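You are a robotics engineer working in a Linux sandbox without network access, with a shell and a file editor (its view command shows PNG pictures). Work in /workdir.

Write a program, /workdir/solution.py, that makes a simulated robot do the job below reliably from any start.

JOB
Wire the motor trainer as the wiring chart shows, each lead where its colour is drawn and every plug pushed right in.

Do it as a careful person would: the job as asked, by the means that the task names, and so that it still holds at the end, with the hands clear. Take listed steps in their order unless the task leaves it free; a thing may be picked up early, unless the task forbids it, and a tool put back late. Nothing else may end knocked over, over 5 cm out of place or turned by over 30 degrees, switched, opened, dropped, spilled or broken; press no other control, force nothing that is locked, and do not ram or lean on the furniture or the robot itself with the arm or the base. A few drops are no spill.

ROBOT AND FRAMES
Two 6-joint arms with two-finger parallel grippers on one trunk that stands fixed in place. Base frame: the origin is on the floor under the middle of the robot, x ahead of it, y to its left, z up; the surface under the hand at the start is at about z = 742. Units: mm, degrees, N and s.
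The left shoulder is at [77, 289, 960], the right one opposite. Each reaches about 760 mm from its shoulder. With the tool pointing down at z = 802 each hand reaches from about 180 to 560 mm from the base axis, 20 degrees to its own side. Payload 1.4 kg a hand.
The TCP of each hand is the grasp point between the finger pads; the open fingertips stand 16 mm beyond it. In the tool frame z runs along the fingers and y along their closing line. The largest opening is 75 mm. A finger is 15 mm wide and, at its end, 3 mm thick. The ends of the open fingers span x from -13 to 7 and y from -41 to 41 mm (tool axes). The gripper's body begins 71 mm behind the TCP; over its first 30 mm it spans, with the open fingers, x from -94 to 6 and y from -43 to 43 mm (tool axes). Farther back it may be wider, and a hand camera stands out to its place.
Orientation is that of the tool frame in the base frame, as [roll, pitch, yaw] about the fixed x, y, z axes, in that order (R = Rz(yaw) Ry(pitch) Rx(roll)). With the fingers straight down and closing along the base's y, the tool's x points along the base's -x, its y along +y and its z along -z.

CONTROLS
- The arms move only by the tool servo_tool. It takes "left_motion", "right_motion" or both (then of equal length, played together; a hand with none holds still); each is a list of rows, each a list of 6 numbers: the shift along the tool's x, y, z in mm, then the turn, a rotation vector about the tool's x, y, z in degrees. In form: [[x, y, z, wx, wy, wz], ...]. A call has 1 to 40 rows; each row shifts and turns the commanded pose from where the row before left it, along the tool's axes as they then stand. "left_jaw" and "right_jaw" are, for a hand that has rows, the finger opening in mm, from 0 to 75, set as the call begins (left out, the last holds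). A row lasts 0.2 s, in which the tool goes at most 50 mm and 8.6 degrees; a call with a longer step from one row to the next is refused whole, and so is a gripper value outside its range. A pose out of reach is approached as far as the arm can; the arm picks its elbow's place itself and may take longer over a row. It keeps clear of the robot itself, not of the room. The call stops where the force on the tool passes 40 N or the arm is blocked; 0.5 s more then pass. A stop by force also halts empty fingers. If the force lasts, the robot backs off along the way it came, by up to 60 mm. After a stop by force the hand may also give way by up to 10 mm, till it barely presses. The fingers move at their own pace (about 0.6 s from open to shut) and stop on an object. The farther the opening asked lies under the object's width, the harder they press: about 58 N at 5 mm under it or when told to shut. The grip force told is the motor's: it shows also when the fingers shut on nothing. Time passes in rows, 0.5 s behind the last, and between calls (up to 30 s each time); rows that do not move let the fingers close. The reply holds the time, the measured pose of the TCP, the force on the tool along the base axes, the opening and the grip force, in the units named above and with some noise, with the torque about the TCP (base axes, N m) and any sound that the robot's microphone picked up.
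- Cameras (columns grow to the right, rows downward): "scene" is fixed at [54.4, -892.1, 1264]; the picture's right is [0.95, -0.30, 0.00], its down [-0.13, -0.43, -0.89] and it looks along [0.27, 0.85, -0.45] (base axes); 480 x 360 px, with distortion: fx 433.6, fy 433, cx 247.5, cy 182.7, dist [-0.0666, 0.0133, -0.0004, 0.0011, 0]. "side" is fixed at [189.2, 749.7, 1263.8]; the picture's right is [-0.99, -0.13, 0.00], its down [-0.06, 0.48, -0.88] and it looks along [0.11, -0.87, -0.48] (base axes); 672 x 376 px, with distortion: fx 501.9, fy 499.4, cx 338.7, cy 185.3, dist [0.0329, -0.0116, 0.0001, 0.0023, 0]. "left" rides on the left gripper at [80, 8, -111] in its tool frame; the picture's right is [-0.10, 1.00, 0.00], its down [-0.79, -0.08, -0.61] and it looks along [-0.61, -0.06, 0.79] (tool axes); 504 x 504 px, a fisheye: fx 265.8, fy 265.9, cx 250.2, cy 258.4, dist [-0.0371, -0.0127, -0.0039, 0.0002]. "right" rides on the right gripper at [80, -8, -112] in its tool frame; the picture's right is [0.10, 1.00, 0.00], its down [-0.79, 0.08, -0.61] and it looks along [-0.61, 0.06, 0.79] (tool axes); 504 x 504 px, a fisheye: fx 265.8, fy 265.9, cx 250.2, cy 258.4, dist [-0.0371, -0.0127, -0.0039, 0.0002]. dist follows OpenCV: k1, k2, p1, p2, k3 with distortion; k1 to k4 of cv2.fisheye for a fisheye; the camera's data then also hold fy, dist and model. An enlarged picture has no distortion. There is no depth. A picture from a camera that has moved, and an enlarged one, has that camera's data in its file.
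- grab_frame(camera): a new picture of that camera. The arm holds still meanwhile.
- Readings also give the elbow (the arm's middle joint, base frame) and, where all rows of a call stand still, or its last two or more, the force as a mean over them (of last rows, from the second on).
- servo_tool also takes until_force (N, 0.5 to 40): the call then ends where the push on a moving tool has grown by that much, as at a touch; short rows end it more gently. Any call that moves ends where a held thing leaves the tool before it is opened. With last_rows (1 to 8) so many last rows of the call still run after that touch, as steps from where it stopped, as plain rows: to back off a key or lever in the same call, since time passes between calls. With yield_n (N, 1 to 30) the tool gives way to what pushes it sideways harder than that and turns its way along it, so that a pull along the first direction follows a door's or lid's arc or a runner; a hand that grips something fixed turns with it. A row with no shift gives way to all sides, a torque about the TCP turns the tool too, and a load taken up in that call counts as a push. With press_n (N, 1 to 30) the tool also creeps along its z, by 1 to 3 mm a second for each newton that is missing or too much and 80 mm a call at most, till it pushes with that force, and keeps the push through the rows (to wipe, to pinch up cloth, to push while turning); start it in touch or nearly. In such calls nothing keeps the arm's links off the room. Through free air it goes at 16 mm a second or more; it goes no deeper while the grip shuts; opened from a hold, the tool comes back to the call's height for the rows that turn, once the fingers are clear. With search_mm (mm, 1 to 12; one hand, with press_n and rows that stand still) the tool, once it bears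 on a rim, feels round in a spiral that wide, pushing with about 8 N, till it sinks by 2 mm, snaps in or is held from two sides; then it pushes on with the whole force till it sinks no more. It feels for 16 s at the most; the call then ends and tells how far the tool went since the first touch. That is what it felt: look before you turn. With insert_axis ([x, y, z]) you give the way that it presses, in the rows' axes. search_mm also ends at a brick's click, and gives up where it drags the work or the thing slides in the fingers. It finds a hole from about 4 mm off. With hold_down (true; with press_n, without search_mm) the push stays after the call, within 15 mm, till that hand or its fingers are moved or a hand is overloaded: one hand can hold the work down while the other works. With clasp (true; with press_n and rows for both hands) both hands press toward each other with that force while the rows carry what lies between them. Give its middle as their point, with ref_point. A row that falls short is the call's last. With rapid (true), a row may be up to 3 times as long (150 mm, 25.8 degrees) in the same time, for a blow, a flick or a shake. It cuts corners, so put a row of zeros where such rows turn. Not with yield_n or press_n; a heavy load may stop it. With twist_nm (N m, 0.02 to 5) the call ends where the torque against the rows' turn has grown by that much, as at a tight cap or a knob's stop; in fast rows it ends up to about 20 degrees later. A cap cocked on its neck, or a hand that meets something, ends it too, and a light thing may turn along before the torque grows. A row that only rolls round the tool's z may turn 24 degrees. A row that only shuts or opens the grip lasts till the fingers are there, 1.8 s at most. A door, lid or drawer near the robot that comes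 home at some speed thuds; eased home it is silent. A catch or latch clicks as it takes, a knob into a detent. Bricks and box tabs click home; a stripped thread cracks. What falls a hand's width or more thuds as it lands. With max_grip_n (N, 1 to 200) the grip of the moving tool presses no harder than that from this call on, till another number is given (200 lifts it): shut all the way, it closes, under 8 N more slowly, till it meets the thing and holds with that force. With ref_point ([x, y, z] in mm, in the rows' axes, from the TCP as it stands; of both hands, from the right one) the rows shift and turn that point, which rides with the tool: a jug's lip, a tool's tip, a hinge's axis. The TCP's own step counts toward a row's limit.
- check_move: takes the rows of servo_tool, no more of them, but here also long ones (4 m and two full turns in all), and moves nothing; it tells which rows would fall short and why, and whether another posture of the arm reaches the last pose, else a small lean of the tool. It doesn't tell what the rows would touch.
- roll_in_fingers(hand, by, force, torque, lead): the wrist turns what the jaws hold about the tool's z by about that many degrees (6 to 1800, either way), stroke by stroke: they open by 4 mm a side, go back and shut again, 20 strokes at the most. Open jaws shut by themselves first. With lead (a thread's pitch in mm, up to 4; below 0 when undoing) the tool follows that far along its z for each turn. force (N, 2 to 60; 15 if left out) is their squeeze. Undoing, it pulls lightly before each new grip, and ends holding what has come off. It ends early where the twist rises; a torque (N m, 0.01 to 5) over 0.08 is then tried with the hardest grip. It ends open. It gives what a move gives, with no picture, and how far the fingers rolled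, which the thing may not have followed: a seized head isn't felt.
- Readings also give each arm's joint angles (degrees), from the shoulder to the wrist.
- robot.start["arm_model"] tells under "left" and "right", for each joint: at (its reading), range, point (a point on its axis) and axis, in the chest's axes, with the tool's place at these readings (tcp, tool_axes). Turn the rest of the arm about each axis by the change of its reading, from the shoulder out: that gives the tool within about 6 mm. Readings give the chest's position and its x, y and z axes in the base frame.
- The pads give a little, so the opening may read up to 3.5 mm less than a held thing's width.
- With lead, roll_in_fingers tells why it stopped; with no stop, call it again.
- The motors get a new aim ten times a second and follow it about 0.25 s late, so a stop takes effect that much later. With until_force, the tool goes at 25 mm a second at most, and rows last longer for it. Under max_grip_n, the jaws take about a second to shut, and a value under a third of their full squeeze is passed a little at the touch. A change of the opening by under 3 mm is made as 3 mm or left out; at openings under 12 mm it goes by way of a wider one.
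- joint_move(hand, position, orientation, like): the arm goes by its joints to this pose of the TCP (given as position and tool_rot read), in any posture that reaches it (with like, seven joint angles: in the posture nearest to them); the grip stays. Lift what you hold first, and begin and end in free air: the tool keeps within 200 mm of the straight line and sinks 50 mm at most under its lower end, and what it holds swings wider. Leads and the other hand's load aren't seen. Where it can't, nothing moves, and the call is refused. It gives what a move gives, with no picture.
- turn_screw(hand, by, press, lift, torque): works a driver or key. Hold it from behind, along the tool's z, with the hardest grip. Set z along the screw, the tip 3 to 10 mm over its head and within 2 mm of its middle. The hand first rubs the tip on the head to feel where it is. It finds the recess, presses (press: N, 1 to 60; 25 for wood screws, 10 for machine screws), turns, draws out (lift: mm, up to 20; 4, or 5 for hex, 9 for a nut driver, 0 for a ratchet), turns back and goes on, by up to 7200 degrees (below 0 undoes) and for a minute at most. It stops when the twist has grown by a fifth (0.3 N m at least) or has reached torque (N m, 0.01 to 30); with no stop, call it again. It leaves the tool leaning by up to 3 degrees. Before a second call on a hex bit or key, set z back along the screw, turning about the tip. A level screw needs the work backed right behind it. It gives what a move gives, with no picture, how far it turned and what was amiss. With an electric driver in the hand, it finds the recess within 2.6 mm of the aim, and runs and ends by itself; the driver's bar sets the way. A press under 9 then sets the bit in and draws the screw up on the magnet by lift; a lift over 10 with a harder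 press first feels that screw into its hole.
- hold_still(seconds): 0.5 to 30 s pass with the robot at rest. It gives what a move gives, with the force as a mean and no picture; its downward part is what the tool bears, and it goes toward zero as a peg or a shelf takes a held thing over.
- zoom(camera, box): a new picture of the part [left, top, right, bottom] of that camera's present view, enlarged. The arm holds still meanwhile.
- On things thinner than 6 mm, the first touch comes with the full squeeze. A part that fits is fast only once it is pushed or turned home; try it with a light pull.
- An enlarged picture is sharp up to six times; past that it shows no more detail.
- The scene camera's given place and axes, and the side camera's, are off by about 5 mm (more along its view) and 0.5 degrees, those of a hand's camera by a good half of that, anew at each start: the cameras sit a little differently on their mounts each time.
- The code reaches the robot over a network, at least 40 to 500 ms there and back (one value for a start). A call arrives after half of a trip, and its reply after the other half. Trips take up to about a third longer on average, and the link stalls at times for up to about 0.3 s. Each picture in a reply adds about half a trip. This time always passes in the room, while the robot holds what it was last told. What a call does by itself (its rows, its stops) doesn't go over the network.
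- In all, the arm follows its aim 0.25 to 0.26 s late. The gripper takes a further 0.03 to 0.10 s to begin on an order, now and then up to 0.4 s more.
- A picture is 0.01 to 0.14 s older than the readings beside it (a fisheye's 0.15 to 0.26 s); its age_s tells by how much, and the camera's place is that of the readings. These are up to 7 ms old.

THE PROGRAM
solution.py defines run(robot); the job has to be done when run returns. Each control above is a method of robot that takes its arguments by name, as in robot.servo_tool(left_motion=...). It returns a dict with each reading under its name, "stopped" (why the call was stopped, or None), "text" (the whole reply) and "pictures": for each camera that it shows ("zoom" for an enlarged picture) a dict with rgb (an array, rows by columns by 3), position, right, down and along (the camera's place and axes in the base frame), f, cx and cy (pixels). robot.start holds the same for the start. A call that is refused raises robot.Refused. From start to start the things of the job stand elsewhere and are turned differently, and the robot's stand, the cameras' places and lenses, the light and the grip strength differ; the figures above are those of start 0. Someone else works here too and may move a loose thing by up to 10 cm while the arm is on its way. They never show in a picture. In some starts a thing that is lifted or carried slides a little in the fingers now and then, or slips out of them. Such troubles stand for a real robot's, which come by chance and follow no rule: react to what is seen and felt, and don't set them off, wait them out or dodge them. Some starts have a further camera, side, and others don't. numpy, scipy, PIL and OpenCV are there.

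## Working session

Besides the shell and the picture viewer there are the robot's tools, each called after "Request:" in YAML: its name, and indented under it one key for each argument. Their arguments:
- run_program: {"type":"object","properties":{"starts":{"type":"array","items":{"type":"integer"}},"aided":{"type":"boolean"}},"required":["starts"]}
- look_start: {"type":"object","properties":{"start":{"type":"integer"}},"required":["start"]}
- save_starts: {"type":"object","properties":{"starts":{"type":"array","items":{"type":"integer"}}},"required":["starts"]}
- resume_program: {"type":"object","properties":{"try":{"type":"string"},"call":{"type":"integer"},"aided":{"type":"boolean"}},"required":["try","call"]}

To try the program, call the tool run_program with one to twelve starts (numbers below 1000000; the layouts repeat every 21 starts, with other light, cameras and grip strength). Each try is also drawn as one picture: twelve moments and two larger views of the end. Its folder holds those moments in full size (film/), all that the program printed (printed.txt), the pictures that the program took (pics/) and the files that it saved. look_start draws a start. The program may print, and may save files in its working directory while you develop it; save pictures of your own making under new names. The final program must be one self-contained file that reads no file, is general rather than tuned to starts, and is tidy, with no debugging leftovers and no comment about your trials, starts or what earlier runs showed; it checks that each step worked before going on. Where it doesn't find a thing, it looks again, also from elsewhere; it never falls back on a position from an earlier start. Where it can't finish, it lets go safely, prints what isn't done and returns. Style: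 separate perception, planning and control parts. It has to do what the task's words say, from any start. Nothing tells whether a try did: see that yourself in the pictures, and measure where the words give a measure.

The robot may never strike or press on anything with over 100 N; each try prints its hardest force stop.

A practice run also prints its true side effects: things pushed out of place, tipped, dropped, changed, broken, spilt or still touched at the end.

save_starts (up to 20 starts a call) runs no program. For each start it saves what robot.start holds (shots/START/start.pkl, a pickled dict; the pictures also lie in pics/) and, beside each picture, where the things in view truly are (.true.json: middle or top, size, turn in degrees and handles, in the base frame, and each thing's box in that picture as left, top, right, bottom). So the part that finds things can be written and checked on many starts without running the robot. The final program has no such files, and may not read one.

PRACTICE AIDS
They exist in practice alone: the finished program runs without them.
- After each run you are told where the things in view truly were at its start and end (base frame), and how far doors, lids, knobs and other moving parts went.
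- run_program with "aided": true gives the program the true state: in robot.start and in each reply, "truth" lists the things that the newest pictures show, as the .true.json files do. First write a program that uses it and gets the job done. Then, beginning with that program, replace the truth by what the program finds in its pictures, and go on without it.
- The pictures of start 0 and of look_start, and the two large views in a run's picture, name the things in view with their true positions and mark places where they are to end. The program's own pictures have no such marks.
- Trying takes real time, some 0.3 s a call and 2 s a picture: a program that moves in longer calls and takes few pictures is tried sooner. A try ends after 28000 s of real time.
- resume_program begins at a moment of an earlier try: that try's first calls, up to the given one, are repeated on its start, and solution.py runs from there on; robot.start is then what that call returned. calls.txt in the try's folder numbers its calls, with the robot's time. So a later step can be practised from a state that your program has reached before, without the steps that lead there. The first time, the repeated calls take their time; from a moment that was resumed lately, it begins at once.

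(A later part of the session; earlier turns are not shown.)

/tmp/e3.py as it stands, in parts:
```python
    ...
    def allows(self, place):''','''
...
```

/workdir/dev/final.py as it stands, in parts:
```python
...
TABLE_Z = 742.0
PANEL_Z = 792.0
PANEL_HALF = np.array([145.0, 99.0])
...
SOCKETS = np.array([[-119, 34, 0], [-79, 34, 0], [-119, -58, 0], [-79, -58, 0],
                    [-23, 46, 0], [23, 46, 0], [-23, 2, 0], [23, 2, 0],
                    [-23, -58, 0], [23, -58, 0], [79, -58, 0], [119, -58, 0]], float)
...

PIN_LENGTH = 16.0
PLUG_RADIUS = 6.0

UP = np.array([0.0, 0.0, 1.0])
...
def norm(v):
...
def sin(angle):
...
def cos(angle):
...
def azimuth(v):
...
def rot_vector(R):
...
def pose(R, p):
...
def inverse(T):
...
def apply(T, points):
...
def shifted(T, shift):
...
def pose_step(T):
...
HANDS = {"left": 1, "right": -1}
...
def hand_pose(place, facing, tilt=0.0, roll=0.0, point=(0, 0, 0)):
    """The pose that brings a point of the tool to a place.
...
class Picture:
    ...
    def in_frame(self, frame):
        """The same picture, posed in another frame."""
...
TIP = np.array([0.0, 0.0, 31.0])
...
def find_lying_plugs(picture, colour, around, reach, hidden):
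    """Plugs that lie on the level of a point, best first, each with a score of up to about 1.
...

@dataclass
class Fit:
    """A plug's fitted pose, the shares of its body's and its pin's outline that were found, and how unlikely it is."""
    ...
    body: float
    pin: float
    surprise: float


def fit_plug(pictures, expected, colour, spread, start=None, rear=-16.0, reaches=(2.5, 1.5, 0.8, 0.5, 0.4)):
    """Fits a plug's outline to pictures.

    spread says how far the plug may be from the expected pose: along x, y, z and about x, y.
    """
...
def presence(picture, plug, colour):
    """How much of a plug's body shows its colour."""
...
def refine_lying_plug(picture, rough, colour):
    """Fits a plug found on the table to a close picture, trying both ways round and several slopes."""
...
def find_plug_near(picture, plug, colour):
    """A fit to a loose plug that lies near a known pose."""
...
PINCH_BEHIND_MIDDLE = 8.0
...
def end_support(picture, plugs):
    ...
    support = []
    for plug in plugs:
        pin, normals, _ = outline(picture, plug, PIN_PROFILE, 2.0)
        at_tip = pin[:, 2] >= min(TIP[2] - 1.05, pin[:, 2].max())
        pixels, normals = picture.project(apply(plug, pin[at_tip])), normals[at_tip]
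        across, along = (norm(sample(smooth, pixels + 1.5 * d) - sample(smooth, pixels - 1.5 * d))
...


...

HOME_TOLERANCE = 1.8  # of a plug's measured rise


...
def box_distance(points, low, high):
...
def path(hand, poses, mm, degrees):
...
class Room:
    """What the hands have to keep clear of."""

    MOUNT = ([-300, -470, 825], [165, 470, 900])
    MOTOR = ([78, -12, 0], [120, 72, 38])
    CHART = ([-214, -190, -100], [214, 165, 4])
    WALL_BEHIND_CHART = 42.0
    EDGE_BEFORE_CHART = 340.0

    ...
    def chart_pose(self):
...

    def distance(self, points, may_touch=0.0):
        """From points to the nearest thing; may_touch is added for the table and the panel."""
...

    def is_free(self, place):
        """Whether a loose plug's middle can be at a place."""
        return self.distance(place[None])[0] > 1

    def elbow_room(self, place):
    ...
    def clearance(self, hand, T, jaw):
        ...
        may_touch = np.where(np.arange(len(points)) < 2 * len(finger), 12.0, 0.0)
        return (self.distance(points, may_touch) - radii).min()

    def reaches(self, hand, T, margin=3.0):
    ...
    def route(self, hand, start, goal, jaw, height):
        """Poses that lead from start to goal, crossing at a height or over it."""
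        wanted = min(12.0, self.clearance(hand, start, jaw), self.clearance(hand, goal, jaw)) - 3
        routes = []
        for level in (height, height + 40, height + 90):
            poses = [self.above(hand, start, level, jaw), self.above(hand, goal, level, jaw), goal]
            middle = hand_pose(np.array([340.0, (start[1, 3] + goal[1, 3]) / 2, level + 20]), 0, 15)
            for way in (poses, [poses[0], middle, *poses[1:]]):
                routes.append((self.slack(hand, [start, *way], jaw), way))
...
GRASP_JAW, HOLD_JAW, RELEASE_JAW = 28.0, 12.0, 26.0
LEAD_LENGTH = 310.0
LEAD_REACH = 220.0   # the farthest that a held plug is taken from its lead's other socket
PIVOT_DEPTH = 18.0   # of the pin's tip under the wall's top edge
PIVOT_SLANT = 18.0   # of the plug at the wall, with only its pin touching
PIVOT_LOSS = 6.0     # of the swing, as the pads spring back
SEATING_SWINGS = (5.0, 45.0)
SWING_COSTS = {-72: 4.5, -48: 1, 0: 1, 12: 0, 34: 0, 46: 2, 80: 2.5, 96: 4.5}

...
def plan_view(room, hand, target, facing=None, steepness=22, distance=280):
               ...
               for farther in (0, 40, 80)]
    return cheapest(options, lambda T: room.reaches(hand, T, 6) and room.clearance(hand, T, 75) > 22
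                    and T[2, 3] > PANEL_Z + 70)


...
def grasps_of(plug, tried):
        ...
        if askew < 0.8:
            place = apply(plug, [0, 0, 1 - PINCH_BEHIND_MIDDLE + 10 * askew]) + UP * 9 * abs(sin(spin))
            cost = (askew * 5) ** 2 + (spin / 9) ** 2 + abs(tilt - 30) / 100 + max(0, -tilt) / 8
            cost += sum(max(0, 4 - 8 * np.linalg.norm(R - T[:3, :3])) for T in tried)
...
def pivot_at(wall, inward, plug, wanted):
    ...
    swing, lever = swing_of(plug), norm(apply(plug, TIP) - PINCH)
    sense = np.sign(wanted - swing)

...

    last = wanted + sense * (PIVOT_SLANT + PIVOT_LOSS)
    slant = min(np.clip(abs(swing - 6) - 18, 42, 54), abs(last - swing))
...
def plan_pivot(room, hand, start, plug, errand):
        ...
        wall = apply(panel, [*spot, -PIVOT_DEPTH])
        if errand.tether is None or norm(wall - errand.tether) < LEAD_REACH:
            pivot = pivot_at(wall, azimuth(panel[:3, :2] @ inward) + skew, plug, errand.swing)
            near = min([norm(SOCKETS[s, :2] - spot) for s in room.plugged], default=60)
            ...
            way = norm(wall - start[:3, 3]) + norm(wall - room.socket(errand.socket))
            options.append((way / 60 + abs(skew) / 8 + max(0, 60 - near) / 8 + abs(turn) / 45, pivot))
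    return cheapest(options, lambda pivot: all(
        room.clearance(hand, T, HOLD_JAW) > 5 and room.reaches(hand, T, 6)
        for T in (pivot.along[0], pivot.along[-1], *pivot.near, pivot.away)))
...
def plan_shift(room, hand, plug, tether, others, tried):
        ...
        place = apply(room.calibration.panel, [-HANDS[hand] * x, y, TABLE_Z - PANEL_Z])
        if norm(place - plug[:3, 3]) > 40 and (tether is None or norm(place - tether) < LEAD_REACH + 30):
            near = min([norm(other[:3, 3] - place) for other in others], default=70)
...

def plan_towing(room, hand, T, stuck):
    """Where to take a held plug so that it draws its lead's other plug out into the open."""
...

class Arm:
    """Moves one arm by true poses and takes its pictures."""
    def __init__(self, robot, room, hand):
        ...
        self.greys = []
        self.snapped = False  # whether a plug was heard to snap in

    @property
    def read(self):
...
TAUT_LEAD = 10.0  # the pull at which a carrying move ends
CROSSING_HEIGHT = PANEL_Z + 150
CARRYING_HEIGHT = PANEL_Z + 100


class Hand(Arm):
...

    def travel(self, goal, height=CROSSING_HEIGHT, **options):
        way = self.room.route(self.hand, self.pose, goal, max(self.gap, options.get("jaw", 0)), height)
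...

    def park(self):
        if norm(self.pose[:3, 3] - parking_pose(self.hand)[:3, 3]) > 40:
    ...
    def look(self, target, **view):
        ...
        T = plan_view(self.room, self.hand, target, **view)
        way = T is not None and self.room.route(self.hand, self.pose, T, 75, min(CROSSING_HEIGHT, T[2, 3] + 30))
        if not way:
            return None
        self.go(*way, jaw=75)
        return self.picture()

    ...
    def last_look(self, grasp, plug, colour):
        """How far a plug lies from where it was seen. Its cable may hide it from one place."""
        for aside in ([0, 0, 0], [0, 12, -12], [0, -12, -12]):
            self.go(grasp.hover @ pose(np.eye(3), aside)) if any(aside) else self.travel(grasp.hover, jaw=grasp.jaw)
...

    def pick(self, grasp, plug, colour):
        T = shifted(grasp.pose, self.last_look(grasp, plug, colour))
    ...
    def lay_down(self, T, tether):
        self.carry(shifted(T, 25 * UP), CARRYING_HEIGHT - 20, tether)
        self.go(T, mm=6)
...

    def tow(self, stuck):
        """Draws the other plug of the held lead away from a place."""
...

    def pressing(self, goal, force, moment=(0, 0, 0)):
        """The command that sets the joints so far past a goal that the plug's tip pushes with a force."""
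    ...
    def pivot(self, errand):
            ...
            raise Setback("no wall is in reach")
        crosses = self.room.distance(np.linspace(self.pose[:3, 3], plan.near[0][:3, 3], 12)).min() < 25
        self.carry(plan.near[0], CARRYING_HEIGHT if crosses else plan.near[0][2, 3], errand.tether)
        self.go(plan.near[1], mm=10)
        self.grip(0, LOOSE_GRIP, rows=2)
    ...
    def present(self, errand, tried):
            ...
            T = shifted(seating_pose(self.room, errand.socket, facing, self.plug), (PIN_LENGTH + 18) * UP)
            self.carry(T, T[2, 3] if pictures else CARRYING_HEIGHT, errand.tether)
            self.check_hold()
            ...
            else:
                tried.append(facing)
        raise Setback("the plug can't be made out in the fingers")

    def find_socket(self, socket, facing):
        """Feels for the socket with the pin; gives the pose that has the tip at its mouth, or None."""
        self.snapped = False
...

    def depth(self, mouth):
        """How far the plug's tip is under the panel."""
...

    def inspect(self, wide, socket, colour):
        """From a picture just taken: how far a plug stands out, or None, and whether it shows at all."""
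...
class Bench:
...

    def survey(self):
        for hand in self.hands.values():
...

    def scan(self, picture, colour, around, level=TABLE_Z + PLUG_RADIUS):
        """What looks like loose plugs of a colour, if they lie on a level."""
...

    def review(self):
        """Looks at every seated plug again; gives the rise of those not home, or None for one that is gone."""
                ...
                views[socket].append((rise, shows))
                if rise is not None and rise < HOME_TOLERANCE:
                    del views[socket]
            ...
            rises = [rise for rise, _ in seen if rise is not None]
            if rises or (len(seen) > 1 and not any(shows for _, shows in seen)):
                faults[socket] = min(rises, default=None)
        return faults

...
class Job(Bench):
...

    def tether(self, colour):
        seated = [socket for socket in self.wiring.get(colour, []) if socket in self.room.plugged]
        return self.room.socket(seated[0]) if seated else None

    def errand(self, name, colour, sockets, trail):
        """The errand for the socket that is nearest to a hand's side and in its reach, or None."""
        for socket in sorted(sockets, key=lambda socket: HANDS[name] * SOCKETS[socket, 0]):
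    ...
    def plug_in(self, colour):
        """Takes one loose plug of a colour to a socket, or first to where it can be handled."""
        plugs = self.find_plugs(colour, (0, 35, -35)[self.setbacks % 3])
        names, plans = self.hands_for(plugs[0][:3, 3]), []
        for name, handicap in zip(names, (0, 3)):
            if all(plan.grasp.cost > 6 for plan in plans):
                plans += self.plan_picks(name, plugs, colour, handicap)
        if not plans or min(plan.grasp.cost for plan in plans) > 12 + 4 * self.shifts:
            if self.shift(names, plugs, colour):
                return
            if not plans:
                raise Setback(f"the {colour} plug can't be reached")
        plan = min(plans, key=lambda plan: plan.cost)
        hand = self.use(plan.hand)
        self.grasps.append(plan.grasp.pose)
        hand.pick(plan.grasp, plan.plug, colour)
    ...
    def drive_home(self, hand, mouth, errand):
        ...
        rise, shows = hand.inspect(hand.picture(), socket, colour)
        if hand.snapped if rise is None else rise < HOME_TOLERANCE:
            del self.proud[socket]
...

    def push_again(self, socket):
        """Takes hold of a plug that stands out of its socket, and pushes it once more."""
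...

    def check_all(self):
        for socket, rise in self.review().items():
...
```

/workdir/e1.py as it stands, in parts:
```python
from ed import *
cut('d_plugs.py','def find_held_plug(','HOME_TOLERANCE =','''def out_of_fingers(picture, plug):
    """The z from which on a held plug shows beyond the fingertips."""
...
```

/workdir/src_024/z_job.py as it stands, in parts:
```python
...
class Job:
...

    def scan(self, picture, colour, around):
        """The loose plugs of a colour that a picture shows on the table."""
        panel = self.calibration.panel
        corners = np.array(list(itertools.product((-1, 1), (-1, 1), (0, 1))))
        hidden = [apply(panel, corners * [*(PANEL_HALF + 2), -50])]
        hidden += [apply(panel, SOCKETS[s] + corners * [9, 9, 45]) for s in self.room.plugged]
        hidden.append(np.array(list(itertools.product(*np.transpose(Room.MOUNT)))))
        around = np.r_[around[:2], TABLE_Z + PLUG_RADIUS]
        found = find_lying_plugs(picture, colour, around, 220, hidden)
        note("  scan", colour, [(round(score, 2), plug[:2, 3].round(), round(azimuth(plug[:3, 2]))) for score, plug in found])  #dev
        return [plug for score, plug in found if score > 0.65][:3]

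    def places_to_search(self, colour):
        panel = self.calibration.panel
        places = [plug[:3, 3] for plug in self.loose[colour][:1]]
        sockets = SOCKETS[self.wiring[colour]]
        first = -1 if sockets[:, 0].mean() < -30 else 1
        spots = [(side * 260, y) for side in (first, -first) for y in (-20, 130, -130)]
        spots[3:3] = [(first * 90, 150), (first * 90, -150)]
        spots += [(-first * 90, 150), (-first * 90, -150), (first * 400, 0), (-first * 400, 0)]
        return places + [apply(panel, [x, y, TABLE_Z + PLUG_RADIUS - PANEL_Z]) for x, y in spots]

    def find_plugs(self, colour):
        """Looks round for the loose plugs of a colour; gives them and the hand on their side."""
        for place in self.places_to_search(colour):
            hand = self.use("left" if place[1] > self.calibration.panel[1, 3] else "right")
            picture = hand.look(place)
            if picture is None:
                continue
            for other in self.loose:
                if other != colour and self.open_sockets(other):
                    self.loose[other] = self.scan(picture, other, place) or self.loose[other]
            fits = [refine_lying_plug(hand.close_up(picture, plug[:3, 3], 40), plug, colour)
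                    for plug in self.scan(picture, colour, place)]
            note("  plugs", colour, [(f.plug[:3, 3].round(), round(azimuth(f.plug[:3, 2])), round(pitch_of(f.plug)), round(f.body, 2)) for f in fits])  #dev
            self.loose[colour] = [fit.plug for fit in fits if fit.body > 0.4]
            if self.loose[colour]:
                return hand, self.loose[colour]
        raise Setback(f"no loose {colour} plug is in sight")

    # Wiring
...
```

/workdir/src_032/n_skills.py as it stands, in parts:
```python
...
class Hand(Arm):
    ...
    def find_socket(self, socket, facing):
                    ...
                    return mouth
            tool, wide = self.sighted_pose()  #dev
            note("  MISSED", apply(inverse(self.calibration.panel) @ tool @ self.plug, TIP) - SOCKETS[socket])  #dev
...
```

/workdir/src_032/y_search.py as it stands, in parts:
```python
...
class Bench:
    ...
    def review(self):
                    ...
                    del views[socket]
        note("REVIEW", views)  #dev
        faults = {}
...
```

View /workdir/v/a.png

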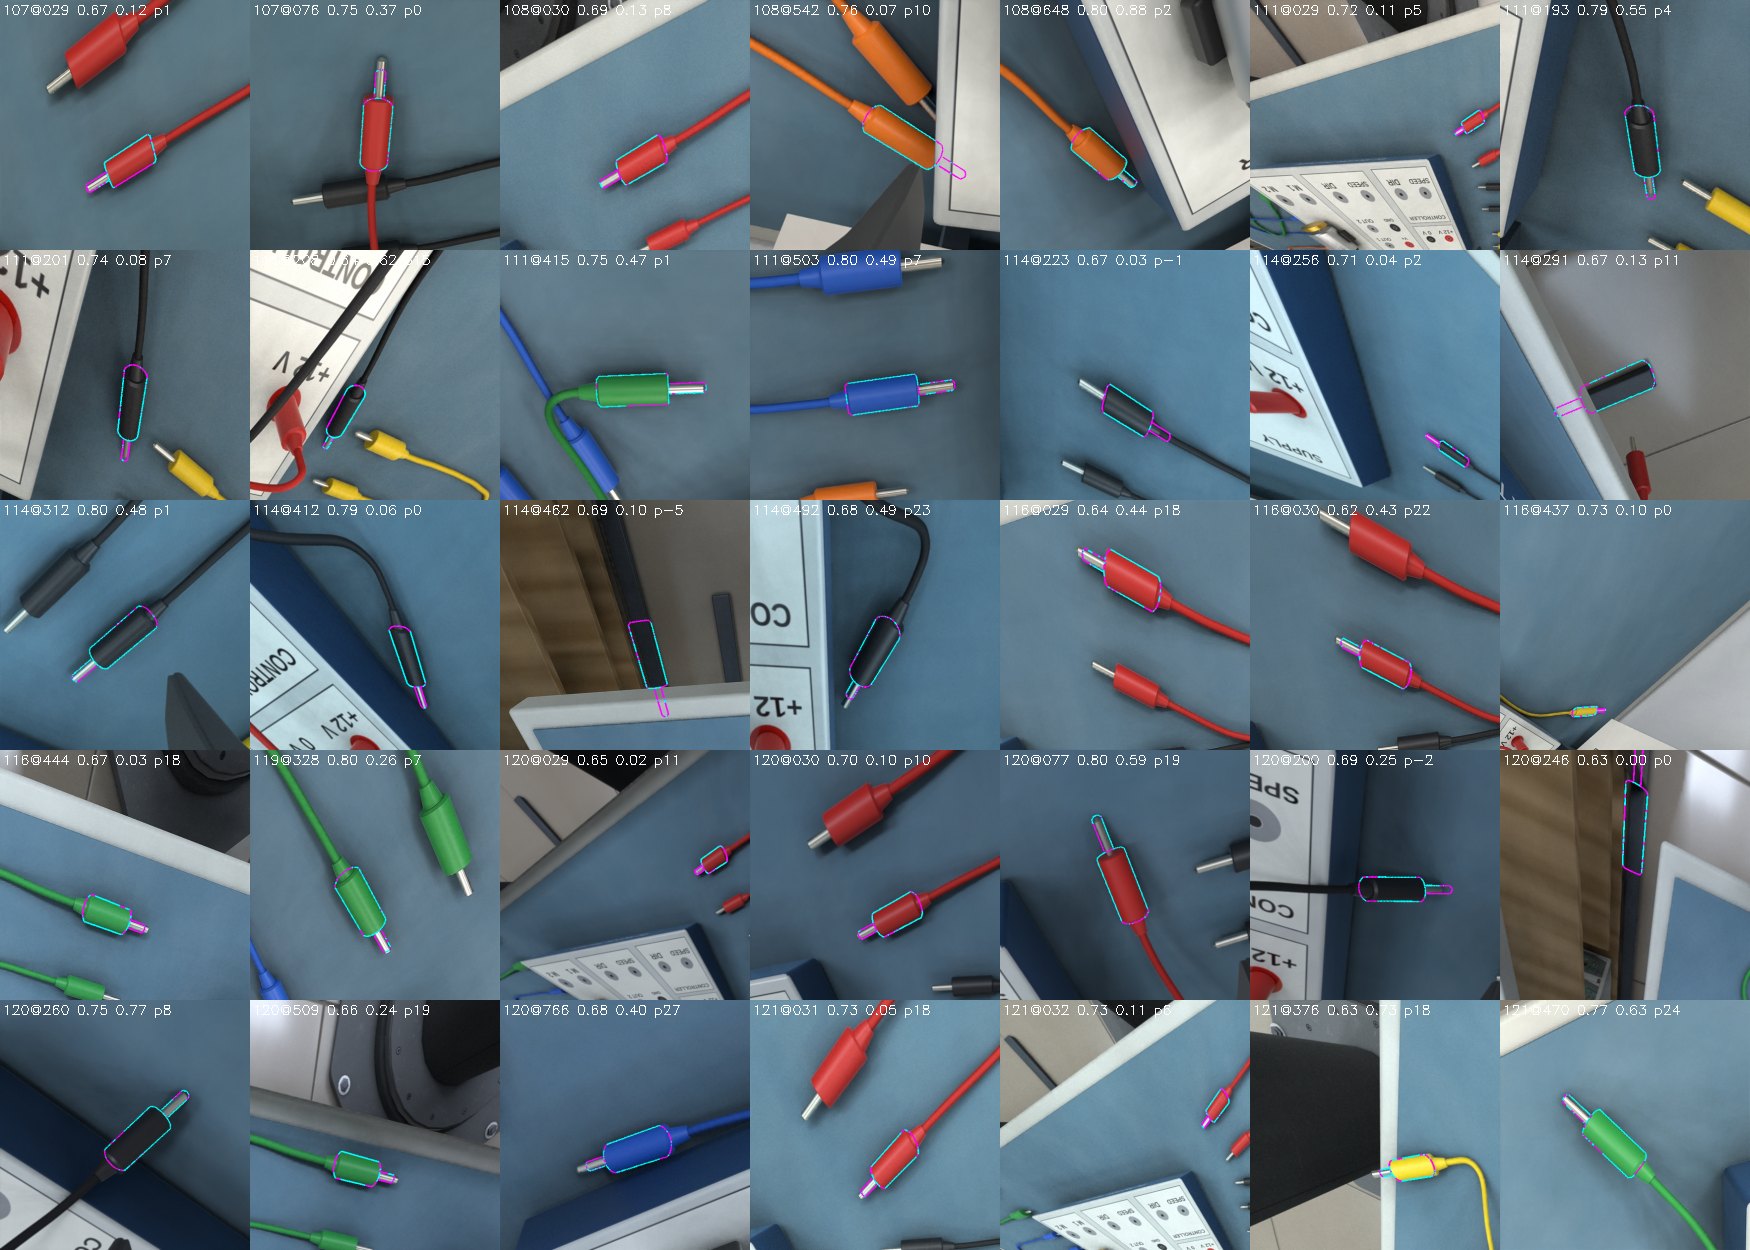

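```bash
cd /workdir; cat > /tmp/e2.py <<'EOF'
import sys; sys.path.insert(0,'/workdir')
from ed import *
# ---- room
sub('h_room.py','''    MOUNT = ([-300, -470, 825], [165, 470, 900])
    MOTOR = ([78, -12, 0], [120, 72, 38])
    CHART = ([-214, -190, -100], [214, 165, 4])
    WALL_BEHIND_CHART = 42.0
''','''    MOUNT = ([-300, -470, 825], [178, 470, 900])
    SHOULDER = ([0, 220, 825], [140, 380, 1030])
    MOTOR = ([78, -12, 0], [120, 72, 38])
    CHART = ([-222, -190, -100], [222, 165, 10])
    WALL_BEHIND_CHART = 37.0
''')
sub('h_room.py','''    def distance(self, points, may_touch=0.0):''','''    def distance(self, points, may_touch=0.0):''')
sub('h_room.py','''    def is_free(self, place):
        """Whether a loose plug's middle can be at a place."""
        return self.distance(place[None])[0] > 1
''','''    def on_table(self, place):
        """Whether a place lies over the part of the table where a lead can have got to."""
        ahead = place[0] - self.chart_pose()[0, 3]
        return -self.EDGE_BEFORE_CHART - 10 < ahead < 50 and abs(place[1] - self.calibration.panel[1, 3]) < 480
''')
sub('h_room.py','''        return (self.distance(points, may_touch) - radii).min()
''','''        to_shoulder = box_distance(points[:len(balls)] * [1, HANDS[hand], 1], *self.SHOULDER) - balls[:, 3]
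        return min((self.distance(points, may_touch) - radii).min(), to_shoulder.min())
''')
sub('h_room.py','''        """Poses that lead from start to goal, crossing at a height or over it."""''','''        """Poses that lead from start to goal, crossing at a height, or one for each end, or over it."""''')
sub('h_room.py','''        for level in (height, height + 40, height + 90):
            poses = [self.above(hand, start, level, jaw), self.above(hand, goal, level, jaw), goal]
            middle = hand_pose(np.array([340.0, (start[1, 3] + goal[1, 3]) / 2, level + 20]), 0, 15)
''','''        for higher in (0, 40, 90):
            first, last = np.broadcast_to(height, 2) + higher
            poses = [self.above(hand, start, first, jaw), self.above(hand, goal, last, jaw), goal]
            middle = hand_pose(np.array([340.0, (start[1, 3] + goal[1, 3]) / 2, max(first, last) + 20]), 0, 15)
''')
# ---- plans
sub('i_plans.py','''LEAD_LENGTH = 310.0
LEAD_REACH = 220.0 ''','''LEAD_REACH = 195.0 ''')
sub('i_plans.py','''PIVOT_LOSS = 6.0     # of the swing, as the pads spring back
''','''PIVOT_LOSS = {1: 7.0, -1: 10.0}  # of a swing that is raised or lowered, as the pads spring back
''')
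sub('i_plans.py','''SWING_COSTS = {-72: 4.5, -48: 1, 0: 1, 12: 0, 34: 0, 46: 2, 80: 2.5, 96: 4.5}''',
 '''SWING_COSTS = {-72: 4.5, -50: 1, -42: 1, -20: 4, 50: 4, 68: 3.5, 80: 2.5, 88: 2.5, 96: 4.5}''')
sub('i_plans.py','(PIVOT_SLANT + PIVOT_LOSS)','(PIVOT_SLANT + PIVOT_LOSS[sense])')
sub('i_plans.py','sense = np.sign(wanted - swing)','sense = 1 if wanted > swing else -1')
sub('i_plans.py','''    return cheapest(options, lambda T: room.reaches(hand, T, 6) and room.clearance(hand, T, 75) > 22
                    and T[2, 3] > PANEL_Z + 70)
''','''
    def over_cables(T):
        near = any(norm(T[:2, 3] - room.socket(socket)[:2]) < 150 for socket in room.plugged)
        return T[2, 3] > PANEL_Z + (145 if near else 70)

    return cheapest(options, lambda T: over_cables(T) and room.reaches(hand, T, 6) and room.clearance(hand, T, 75) > 22)
''')
sub('i_plans.py','''            place = apply(plug, [0, 0, 1 - PINCH_BEHIND_MIDDLE + 10 * askew]) + UP * 9 * abs(sin(spin))
''','''            behind = PINCH_BEHIND_MIDDLE - 1 + min(3.0, 2.5 * (axis[0] > 0) + 4 * max(0, -plug[2, 2] - 0.2))
            place = apply(plug, [0, 0, 10 * askew - behind]) + UP * 9 * abs(sin(spin))
''')
sub('i_plans.py','''        if errand.tether is None or norm(wall - errand.tether) < LEAD_REACH:
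''','''        span = 0 if errand.tether is None else norm(wall - errand.tether)
        if span < LEAD_REACH:
''')
sub('i_plans.py','''            options.append((way / 60 + abs(skew) / 8 + max(0, 60 - near) / 8 + abs(turn) / 45, pivot))
''','''            options.append((way / 60 + abs(skew) / 8 + max(0, 60 - near) / 8 + abs(turn) / 45
                            + 3 * inward[1] + max(0, span - 120) / 25, pivot))
''')
sub('i_plans.py','norm(place - tether) < LEAD_REACH + 30','norm(place - tether) < LEAD_REACH + 55')
cut('i_plans.py','def plan_towing(',None,'''def plan_towing(room, hand, T):
    """Two poses far out at a hand's side, from which a held plug draws its whole lead into the open."""
    poses, middle = [], room.chart_pose()[0, 3] - room.EDGE_BEFORE_CHART / 2
    for ahead in (1, -1):
        options = []
        for out, along, tilt in itertools.product(range(320, 521, 40), range(0, 121, 40), (0, 20, 40)):
            place = np.array([middle + ahead * along, room.calibration.panel[1, 3] + HANDS[hand] * out, PANEL_Z + 50])
            for turn in (-60, -30, 0, 30, 60):
                goal = hand_pose(place, outward(hand, place) + turn, tilt)
                options.append((norm(rot_vector(T[:3, :3].T @ goal[:3, :3])) / 3 - out - along / 2, goal))
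        poses.append(cheapest(options, lambda T: room.reaches(hand, T, 8) and room.clearance(hand, T, HOLD_JAW) > 20))
    return [T for T in poses if T is not None]


def carrying_height(place, tether):
    """How high a plug is carried: over the other cables as far as its own lead allows."""
    if tether is None:
        return PANEL_Z + 100
    return PANEL_Z + np.clip(30 + np.sqrt(max(0, 175 ** 2 - norm((place - tether)[:2]) ** 2)), 100, 160)
''')
# ---- skills
sub('n_skills.py','''CROSSING_HEIGHT = PANEL_Z + 150
CARRYING_HEIGHT = PANEL_Z + 100
''','''CROSSING_HEIGHT = PANEL_Z + 185  # over the loops of the seated leads
''')
cut('n_skills.py','    def travel(self','    def park(self','''    def travel(self, goal, height=CROSSING_HEIGHT, jaw=None, **options):
        """Rises, crosses and comes down. The fingers open only once they are out of the cables."""
        way = self.room.route(self.hand, self.pose, goal, max(self.gap, jaw or 0), height)
        if way is None:
            raise Setback("there is no free way")
        if jaw is not None and jaw > self.gap + 10 and self.pose[2, 3] < CROSSING_HEIGHT - 50:
            self.go(way.pop(0), **options)
        self.go(*way, jaw=jaw, **options)

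    def carry(self, goal, tether, low=False):
        """Travels with a plug; away from its lead's seated end, only as long as the lead is slack."""
        away = tether is not None and norm(goal[:3, 3] - tether) > max(150, norm(self.pose[:3, 3] - tether) + 20)
        heights = goal[2, 3] if low else [carrying_height(T[:3, 3], tether) for T in (self.pose, goal)]
        self.travel(goal, heights, mm=20, **({"until_force": TAUT_LEAD} if away else {}))

    def stays_off_trainer(self, goal):
        return self.room.distance(np.linspace(self.pose[:3, 3], goal[:3, 3], 12)).min() > 25

''')
sub('n_skills.py','''        way = T is not None and self.room.route(self.hand, self.pose, T, 75, min(CROSSING_HEIGHT, T[2, 3] + 30))
        if not way:
            return None
        self.go(*way, jaw=75)
''','''        if T is None or self.room.route(self.hand, self.pose, T, 75, CROSSING_HEIGHT) is None:
            return None
        self.travel(T, jaw=75)
''')
cut('n_skills.py','        for aside in ([0, 0, 0]','    def pick(self','''        shows = False
        for aside in ([0, 0, 0], [0, 12, -12], [0, -12, -12]):
            self.go(grasp.hover @ pose(np.eye(3), aside)) if any(aside) else self.travel(grasp.hover, jaw=grasp.jaw)
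            close = self.close_up(self.picture(), plug[:3, 3], 35)
            fit = find_plug_near(close, plug, colour)
            note("  hover", pose_step(inverse(plug) @ fit.plug), fit.body, presence(close, plug, colour))  #dev
            if fit.body >= 0.55:
                return fit.plug[:3, 3] - plug[:3, 3]
            shows |= presence(close, plug, colour) > 0.2
        if not shows:
            raise Setback("the plug isn't where it was seen")
        return np.zeros(3)

''')
sub('n_skills.py','self.carry(shifted(T, 25 * UP), CARRYING_HEIGHT - 20, tether)','self.carry(shifted(T, 25 * UP), tether)')
cut('n_skills.py','    def tow(self','    def pressing(','''    def tow(self):
        """Takes the held plug far out to the side, so that the lead's loose end follows into the open."""
        for T in plan_towing(self.room, self.hand, self.pose):
            note("TOW", T[:3, 3], apply(inverse(self.calibration.panel), T[:3, 3]))  #dev
            self.carry(T, None, low=self.stays_off_trainer(T))
            note("  towed", self.force, self.gap)  #dev
            self.check_hold()

''')
sub('n_skills.py','''        crosses = self.room.distance(np.linspace(self.pose[:3, 3], plan.near[0][:3, 3], 12)).min() < 25
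        self.carry(plan.near[0], CARRYING_HEIGHT if crosses else plan.near[0][2, 3], errand.tether)
''','''        self.carry(plan.near[0], errand.tether, low=self.stays_off_trainer(plan.near[0]))
''')
sub('n_skills.py','self.carry(T, T[2, 3] if pictures else CARRYING_HEIGHT, errand.tether)','self.carry(T, errand.tether, low=bool(pictures))')
sub('n_skills.py','''                tried.append(facing)
        raise Setback("the plug can't be made out in the fingers")
''','''                tried.append(facing)
        if sure < enough:
            raise Setback("the plug can't be made out in the fingers")
        return None
''')
sub('n_skills.py','''        self.snapped = False
        for ahead in (0, 0, 1.2, -1.2, 2.4, -2.4):
''','''        self.snapped, astray = False, 0
        for ahead in (0, 0, 1.2, -1.2, 2.4, -2.4):
''')
cut('n_skills.py','            tool, wide = self.sighted_pose()  #dev','    def depth(self','''            astray += not self.learn_from_miss(socket)
            self.go(shifted(mouth, 8 * UP), mm=6)
            if astray == 2:
                break
        return None

    def learn_from_miss(self, socket):
        """Corrects the held plug's distance from the camera, as its tip now rests on the panel.

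        Tells whether the arm got near the socket at all.
        """
        tool, wide = self.sighted_pose()
        tip = apply(tool @ self.plug, TIP)
        note("  MISSED", apply(inverse(self.calibration.panel), tip) - SOCKETS[socket])  #dev
        dump("miss", self.close_up(wide, apply(tool @ self.plug, [0, 0, 14]), 28).in_frame(tool), tool, self.plug)  #dev
        sight, too_low = tip - wide.pose[:3, 3], PANEL_Z + 0.6 - tip[2]
        near = norm((tip - self.room.socket(socket))[:2]) < 5
        if near and abs(too_low) < 4:
            self.plug = inverse(tool) @ shifted(tool @ self.plug, np.clip(0.6 * too_low, -1.5, 1.5) * sight / sight[2])
        return near

''')
sub('n_skills.py','''    def inspect(self, wide''','''    def pull_out(self, mouth):
        """Draws the gripped plug straight out of its socket, rocking it as it goes."""
        for force in (8, 14, 20, 26, 32):
            self.press(self.pose, force * UP, 0.5)
            self.check_hold()
            if self.depth(mouth) < PIN_LENGTH - 8:
                break
        self.go(shifted(mouth, 25 * UP), mm=6)
        self.check_hold()

    def inspect(self, wide''')
# ---- search
cut('y_search.py','    def scan(self','    def review(self','''    def scan(self, picture, colour, around):
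        """What looks like loose plugs of a colour on the table."""
        panel, tether = self.calibration.panel, self.tether(colour)
        corners = np.array(list(itertools.product((-1, 1), (-1, 1), (0, 1))))
        hidden = [np.array(list(itertools.product(*np.transpose(Room.MOUNT)))),
                  apply(panel, corners * [*(PANEL_HALF + 2), -50])]
        hidden += [apply(panel, SOCKETS[socket] + corners * [6, 6, 34])
                   for socket, seated in self.room.plugged.items() if seated == colour]
        found = find_lying_plugs(picture, colour, np.r_[around[:2], TABLE_Z + PLUG_RADIUS], 220, hidden)
        note("  scan", colour, [(round(score, 2), plug[:2, 3].round(), round(azimuth(plug[:3, 2]))) for score, plug in found[:4]])  #dev
        return [plug for score, plug in found if score > 0.6 and self.room.on_table(plug[:3, 3])
                and (tether is None or norm(plug[:3, 3] - tether) < LEAD_LENGTH)][:3]

    def places_to_search(self, colour):
        side, tether = -1 if SOCKETS[self.wiring[colour], 0].mean() < -30 else 1, self.tether(colour)
        places = [apply(self.calibration.panel, [sign * x, y, TABLE_Z - PANEL_Z]) for sign in (side, -side)
                  for x, y in ((260, -20), (260, 130), (260, -130), (90, 150), (90, -150), (400, 0))]
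        return ([plug[:3, 3] for plug in self.last_seen[colour][:1]]
                + [place for place in places if tether is None or norm(place - tether) < LEAD_LENGTH + 30])

    def sight_plugs(self, place, colour, turn):
        """Fits to what looks like loose plugs of a colour round a place, best first."""
        hand = self.use(self.hands_for(place)[0])
        wide, fits = hand.look(place, facing=outward(hand.hand, place) + turn), []
        if wide is None:
            return []
        for other in self.wiring:
            if other != colour and self.open_sockets(other):
                self.last_seen[other] = self.scan(wide, other, place)[:2] or self.last_seen[other]
        for rough in self.scan(wide, colour, place):
            if sum(fit.body > SURE_FIT for fit in fits) < len(self.open_sockets(colour)):
                fits.append(refine_lying_plug(hand.close_up(wide, rough[:3, 3], 40), rough, colour))
        note("  fits", colour, [(f.plug[:3, 3].round(), round(azimuth(f.plug[:3, 2])), round(pitch_of(f.plug)), round(f.body, 2)) for f in fits])  #dev
        return sorted(fits, key=lambda fit: -fit.body)

    def find_plugs(self, colour, turn):
        """Looks round for the loose plugs of a colour; turn varies the side from which it looks.

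        A doubtful one counts if it is seen in the same pose from another side.
        """
        for place in self.places_to_search(colour):
            fits = self.sight_plugs(place, colour, turn)
            earlier = [fit for fit in fits if fit.body > 0.45]
            if earlier and earlier[0].body <= SURE_FIT:
                fits = self.sight_plugs(earlier[0].plug[:3, 3], colour, turn + (45 if turn <= 0 else -45))
            else:
                earlier = []
            plugs = [fit.plug for fit in fits if fit.body > SURE_FIT or any(fit.confirms(other) for other in earlier)]
            if plugs:
                self.last_seen[colour] = plugs
                return plugs
        return []

''')
cut('y_search.py','                if rise is not None and rise < HOME_TOLERANCE','        note("REVIEW"','''                if rise is not None and abs(rise) < SURELY_HOME:
                    del views[socket]
''')
sub('y_search.py','''            if rises or (len(seen) > 1 and not any(shows for _, shows in seen)):
                faults[socket] = min(rises, default=None)
''','''            if rises and np.median(rises) > HOME_TOLERANCE:
                faults[socket] = np.median(rises)
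            elif not rises and len(seen) > 1 and not any(shows for _, shows in seen):
                faults[socket] = None
''')
sub('y_search.py','''    def survey(self):''','''    def tether(self, colour):
        """The place of a lead's seated plug, or None."""
        seated = [socket for socket in self.wiring.get(colour, []) if socket in self.room.plugged]
        return self.room.socket(seated[0]) if seated else None

    def survey(self):''')
cut('z_job.py','    def tether(self','    def errand(self','')
sub('d_plugs.py','''    surprise: float
''','''    surprise: float

    def confirms(self, other):
        """Whether this fit and one from another side agree on a plug."""
        between = inverse(self.plug) @ other.plug
        return self.body + other.body > 1.15 and norm(between[:3, 3]) < 10 and between[2, 2] > cos(30)
''')
sub('d_plugs.py','''@dataclass
class Fit:''','''SURE_FIT = 0.8


@dataclass
class Fit:''')
sub('d_plugs.py','''HOME_TOLERANCE = 1.8  # of a plug's measured rise
''','''SURELY_HOME, HOME_TOLERANCE = 1.0, 1.3  # a plug's rise, as one picture and as several measure it
''')
sub('a_geometry.py','''PIN_LENGTH = 16.0
''','''LEAD_LENGTH = 360.0  # between the plugs' middles, at the most
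PIN_LENGTH = 16.0
''')
# ---- job
cut('z_job.py','        plugs = self.find_plugs(','        plan = min(plans','''        plugs = self.find_plugs(colour, (0, 35, -35)[self.setbacks % 3])
        if not plugs:
            raise OutOfReach(f"no loose {colour} plug is in sight")
        names, plans = self.hands_for(plugs[0][:3, 3]), []
        for name, handicap in zip(names, (0, 3)):
            if all(plan.grasp.cost > 6 for plan in plans):
                plans += self.plan_picks(name, plugs, colour, handicap)
        if not plans or min(plan.grasp.cost for plan in plans) > 12 + 4 * self.shifts:
            if self.shift(names, plugs, colour):
                return
            if not plans:
                raise OutOfReach(f"the {colour} plug can't be reached")
''')
sub('z_job.py','''        for plug in plugs:
            if plan.errand.tether is None and not any(plug is other.plug for other in plans):
                hand.tow(plug[:3, 3])
''','''        if plan.errand.tether is None and any(
                self.room.elbow_room(plug[:3, 3]) < 45 or not any(plug is other.plug for other in plans)
                for plug in plugs if plug is not plan.plug):
            hand.tow()
''')
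sub('z_job.py','''        if hand.snapped if rise is None else rise < HOME_TOLERANCE:''','''        if hand.snapped if rise is None else rise < (HOME_TOLERANCE + 0.5 if hand.snapped else SURELY_HOME):''')
cut('z_job.py','    def push_again(self','    def check_all','''    def grip_standing(self, socket):
        """Takes hold of a plug in its socket; gives the hand, its errand and its pose at the mouth."""
        colour, rise = self.room.plugged.pop(socket), self.proud.get(socket, 0.0)
        try:
            for name in self.hands_for(self.room.socket(self.wiring[colour]).mean(0)):
                trail = apply(self.calibration.panel, [-300 * HANDS[name], 0, 0])
                errand = self.errand(name, colour, [socket], trail)
                if errand:
                    hand = self.use(name)
                    return hand, errand, hand.take_standing(errand, rise)
            raise Setback("the socket is out of reach")
        finally:
            self.room.plugged[socket] = colour

    def push_again(self, socket):
        """Pushes a plug that stands out of its socket once more."""
        hand, errand, mouth = self.grip_standing(socket)
        self.drive_home(hand, mouth, errand)

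    def draw_out(self, colour):
        """Unplugs a lead's seated end, tows its loose end into the open, and seats the first one again."""
        socket, = set(self.wiring[colour]) & set(self.room.plugged)
        hand, errand, mouth = self.grip_standing(socket)
        self.proud[socket] = 4.0
        hand.pull_out(mouth)
        del self.room.plugged[socket], self.proud[socket]
        self.last_seen[colour] = []
        hand.tow()
        self.seat(hand, errand)

''')
sub('m_arm.py','''class Arm:''','''class OutOfReach(Setback):
    """A loose plug lies where it can't be seen or grasped."""


class Arm:''')
EOF
python3 /tmp/e2.py; python3 build.py; python3 dev/lint.py dev/final.py | head -20; ./lg 032_start114 0 200 | grep -vE "desc|ends| held|scan|pitches|frees|grey|track|fix|chi|tip|push" | cut -c1-150 | head -50
```

```text
unused globals []
unused members ['draw_out']
unknown attrs {'jac', 'x', 'fun'}
long [734, 885, 1116, 1228, 1313, 1317, 1490, 1552, 1597, 1640, 1666, 1739, 1806] lines 2026
 16 mount [-0.3 -1.2 -2.2] [-0. -0.5 0.1 0.6]
 18 chart 0.06 0.93 [9.1 8. -39.4 0.2 -0.5 -0.6]
 29 mount [2.3 4.1 -1.2] [0.1 -0.6 -0. 0.6]
 29 == plug red t=49 {}
 34 plugs red [(([466., 125., 752.]), -96, 8), (([425., 132., 753.]), -98, 7)]
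 34 grasp left [466. 124.7 752.5] jaw 28.0 swing -45.9 cost 1.06 facing -96.05
 37 hover [2.2 1.3 -2. 3.5 -6.6 -0. ] 0.93 1.0
 41 down [-0.8 -0.1 -1.2] [-1.2 -0.1 2.1]
 43 shut [0.7 -1.5 -1. ] 10.8 54.9
 44 == picked red t=75 {}
 44 PIVOT -45.9 to 24 [-180.6 -0. 40.6]
 47 loose 11.8 6.6
 57 holds 18.63 for 20.53 facing 10.02 [-2.7 -0. -8.5] sure 0.43
 60 holds 18.75 for 20.53 facing -20.01 [-1.9 0.1 -9.4] sure 0.72
 60 == present red 0 t=101 {}
 62 line 0 [0.4 -0.2 -1.3 0. -0.3 -0.1]
 76 rise 0 red 1.15 0.91 0.96
 76 SEATED red 0 snap True rise 1.15 True [('T', 0.0)]
 76 == plug red t=124 {0: 'red'}
 79 plugs red [(([420., 79., 764.]), 101, 42)]
 79 grasp left [420.1 78.7 764.5] jaw 30.37 swing -39.89 cost 2.14 facing 86.47
 82 hover [0.4 0.8 -0.5 2.6 -2.1 -0. ] 0.3 0.96
 85 hover [0.9 -0.4 -0.9 0.3 4. 0. ] 0.72 0.82
 89 down [0. -0.3 -1.6] [1.1 -0.1 0.6]
 91 shut [-1.7 -0.1 -3.6] 11.4 51.4
 92 == picked red t=148 {0: 'red'}
 92 PIVOT -39.89 to 40 [-125. -137. 38.1]
 95 loose 11.8 7.6
 103 SETBACK the plug isn't between the fingers
 106 == plug red t=174 {0: 'red'}
 108 plugs red []
 110 plugs red []
 112 plugs red []
 114 plugs red []
 116 plugs red []
 118 plugs red []
 120 plugs red []
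 122 plugs red []
 125 plugs red []
 127 plugs red []
 129 plugs red []
 131 plugs red []
 133 plugs red []
 135 plugs red []
 137 plugs red []
 137 SETBACK no loose red plug is in sight
 137 == plug red t=245 {0: 'red'}
 140 plugs red []
 142 plugs red []
 144 plugs red []
```

```bash
cd /workdir; cat > solution.py <<'EOF'
import sys; sys.path.insert(0,'/workdir/dev'); import harness
def then(job,R):
    job.attempt(job.draw_out,'red',colour='red')
    harness.prog.checkpoint(job,'after')
    job.attempt(job.plug_in,'red',colour='red')
def run(robot): harness.go(robot,resume='/workdir/runs/032_start114/ck/0106.pkl',then=then)
EOF
```

```text
(no output)
```

Request:
resume_program:
  try: "032_start114"
  call: 106

```text
start 114: the program ran to its end; ended at 293 s after 55 calls; force stops 0; side effects: none; picture: runs/034_start114/film.png
truly, at the start (base frame, mm): red patch lead middle [462.0, 220.0, 745.0]; red plug middle [427.0, 129.0, 748.0], turned -8.0 degrees; red plug middle [468.0, 123.0, 748.0], turned -8.0 degrees; black patch lead middle [541.0, 231.0, 745.0]; black plug middle [508.0, 140.0, 748.0], turned -6.0 degrees; black plug middle [550.0, 135.0, 748.0], turned 169.0 degrees; yellow patch lead middle [684.0, 214.0, 745.0]; yellow plug middle [653.0, 122.0, 748.0], turned -4.0 degrees; yellow plug middle [695.0, 118.0, 748.0], turned -4.0 degrees; green patch lead middle [459.0, -378.0, 745.0]; green plug middle [397.0, -303.0, 748.0], turned -157.0 degrees; green plug middle [435.0, -284.0, 748.0], turned 29.0 degrees; blue patch lead middle [540.0, -423.0, 746.0]; blue plug middle [518.0, -328.0, 748.0], turned 0.0 degrees; blue plug middle [561.0, -329.0, 748.0], turned -1.0 degrees; orange patch lead middle [580.0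, -384.0, 745.0]
truly, at the end (base frame, mm): red patch lead middle [419.0, 89.0, 784.0]; red plug middle [346.0, 118.0, 663.0], turned -79.0 degrees; red plug middle [523.0, 37.0, 803.0], turned -62.0 degrees; black patch lead middle [541.0, 231.0, 745.0]; black plug middle [508.0, 140.0, 748.0], turned -6.0 degrees; black plug middle [550.0, 135.0, 748.0], turned 169.0 degrees; yellow patch lead middle [684.0, 214.0, 745.0]; yellow plug middle [653.0, 122.0, 748.0], turned -4.0 degrees; yellow plug middle [695.0, 118.0, 748.0], turned -4.0 degrees; green patch lead middle [459.0, -378.0, 745.0]; green plug middle [397.0, -303.0, 748.0], turned -157.0 degrees; green plug middle [435.0, -284.0, 748.0], turned 29.0 degrees; blue patch lead middle [540.0, -423.0, 746.0]; blue plug middle [518.0, -328.0, 748.0], turned 0.0 degrees; blue plug middle [561.0, -329.0, 748.0], turned -1.0 degrees; orange patch lead middle [580.0, -384.0, 745.0]
```

```bash
cd /workdir; ./lg 034_start114 | grep -vE "desc|ends| held|scan|pitches|frees|grey|track|fix|chi" | cut -c1-170 | head -70
```

```text
 114 tip [1.1 0.6 -14.2] [1.1 -1.2 -6.4] None
 115 tip [2.1 0.3 -12.7] [-8.2 6.3 -14.9] None
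 116 HEARD pop
 116 tip [61.9 -27.1 95. ] [-1.9 0.7 -1.4] pop
 117 TOW [642. 431.9 842. ] [-513.6 170.4 50. ]
 118 towed [-7.6 -2.6 -0.2] 10.8
 118 TOW [402. 431.9 842. ] [-523.2 -69.4 50. ]
 119 towed [1.4 -0.2 -0.9] 10.8
 122 holds 22.26 for 24.0 facing -0.14 [-2.7 -0.1 -4.6] sure 0.73
 125 holds 23.61 for 24.0 facing -30.13 [-1.1 0.1 -5.7] sure 0.78
 125 == present red 0 t=223 {}
 127 line 0 [1.1 -0.3 -0.3 -0.1 -0.1 -0. ]
 133 tip [-0.9 0.6 -4.9] [0.6 -0.8 3.7] None
 134 tip [-2.1 0.4 -12.1] [-2.2 0.3 10.6] None
 135 tip [-3.6 1.3 -18.4] [-1.4 0.2 15.7] snap
 141 rise 0 red -1.08 0.81 0.97
 141 SEATED red 0 snap True rise -1.08 True []
 141 == after t=247 {0: 'red'}
 144 fits red []
 146 fits red []
 148 fits red []
 150 fits red []
 152 fits red []
 154 fits red []
 157 fits red []
 159 fits red []
 161 fits red []
 161 SETBACK no loose red plug is in sight
 161 END real 148 cpu 16
```

View /workdir/runs/034_start114/film.png

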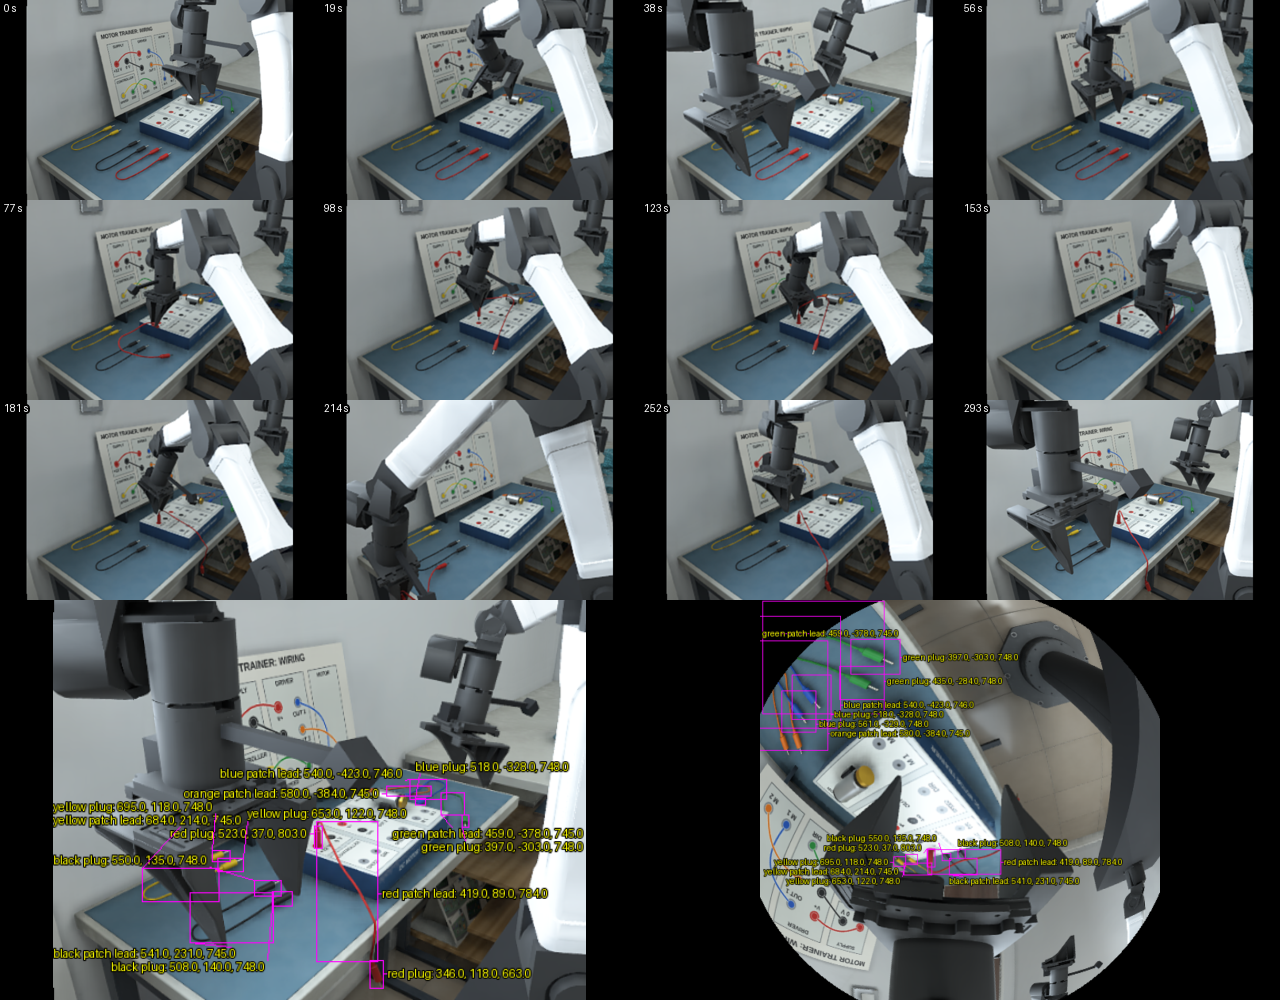

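```bash
cd /workdir; ls runs/034_start114/film runs/034_start114/pics | head -60 | tr '\n' ' '; cat runs/034_start114/calls.txt | sed -n 105,128p | cut -c1-120; cat hp
```

```text
runs/034_start114/film: 00_0s.png 01_19s.png 02_38s.png 03_56s.png 04_77s.png 05_98s.png 06_123s.png 07_153s.png 08_181s.png 09_214s.png 10_252s.png 11_293s.png  runs/034_start114/pics: 133_left.json 133_left.png 150_left.json 150_left.png 151_zoom.json 151_zoom.png 153_left.json 153_left.png 154_zoom.json 154_zoom.png 157_left.json 157_left.png 171_left.json 171_left.png 172_zoom.json 172_zoom.png 176_left.json 176_left.png 178_left.json 178_left.png 180_left.json 180_left.png 182_left.json 182_left.png 185_left.json 185_left.png 187_left.json 187_left.png 191_right.json 191_right.png 193_right.json 193_right.png 195_right.json 195_right.png 105 172.7 s servo_tool
106 174.1 s servo_tool
107 179.0 s servo_tool
108 179.1 s grab_frame
109 180.5 s servo_tool
110 181.6 s servo_tool
111 182.6 s servo_tool
112 183.4 s servo_tool
113 185.2 s servo_tool
114 190.8 s servo_tool
115 195.8 s servo_tool
116 200.9 s servo_tool
117 204.6 s servo_tool
118 209.9 s servo_tool
119 213.5 s servo_tool
120 219.4 s servo_tool
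121 219.5 s grab_frame
122 219.8 s zoom
123 222.6 s servo_tool
124 222.7 s grab_frame
125 223.0 s zoom
126 225.2 s servo_tool
127 225.3 s grab_frame
128 226.3 s servo_tool
#!/usr/bin/env python3
# hp COLS SIZE run:call ... : zoom pictures at or before calls
import sys,numpy as np,cv2
from PIL import Image
from pic import files
from mont import mont
ims=[];C={}
for a in sys.argv[3:]:
    r,c=a.split(':'); r=r if '_' in r else r
    F=C.setdefault(r,files(r)); k=max(x for x in F if x<=int(c)); im=Image.open(F[k]).convert('RGB'); s=int(sys.argv[2])
    im=np.array(im.resize((s,s*im.height//im.width),Image.LANCZOS)); cv2.putText(im,a.split('start')[-1],(4,16),0,0.5,(255,0,255),1); ims.append(im)
mont(ims,'/workdir/v/a.png',int(sys.argv[1]))
```

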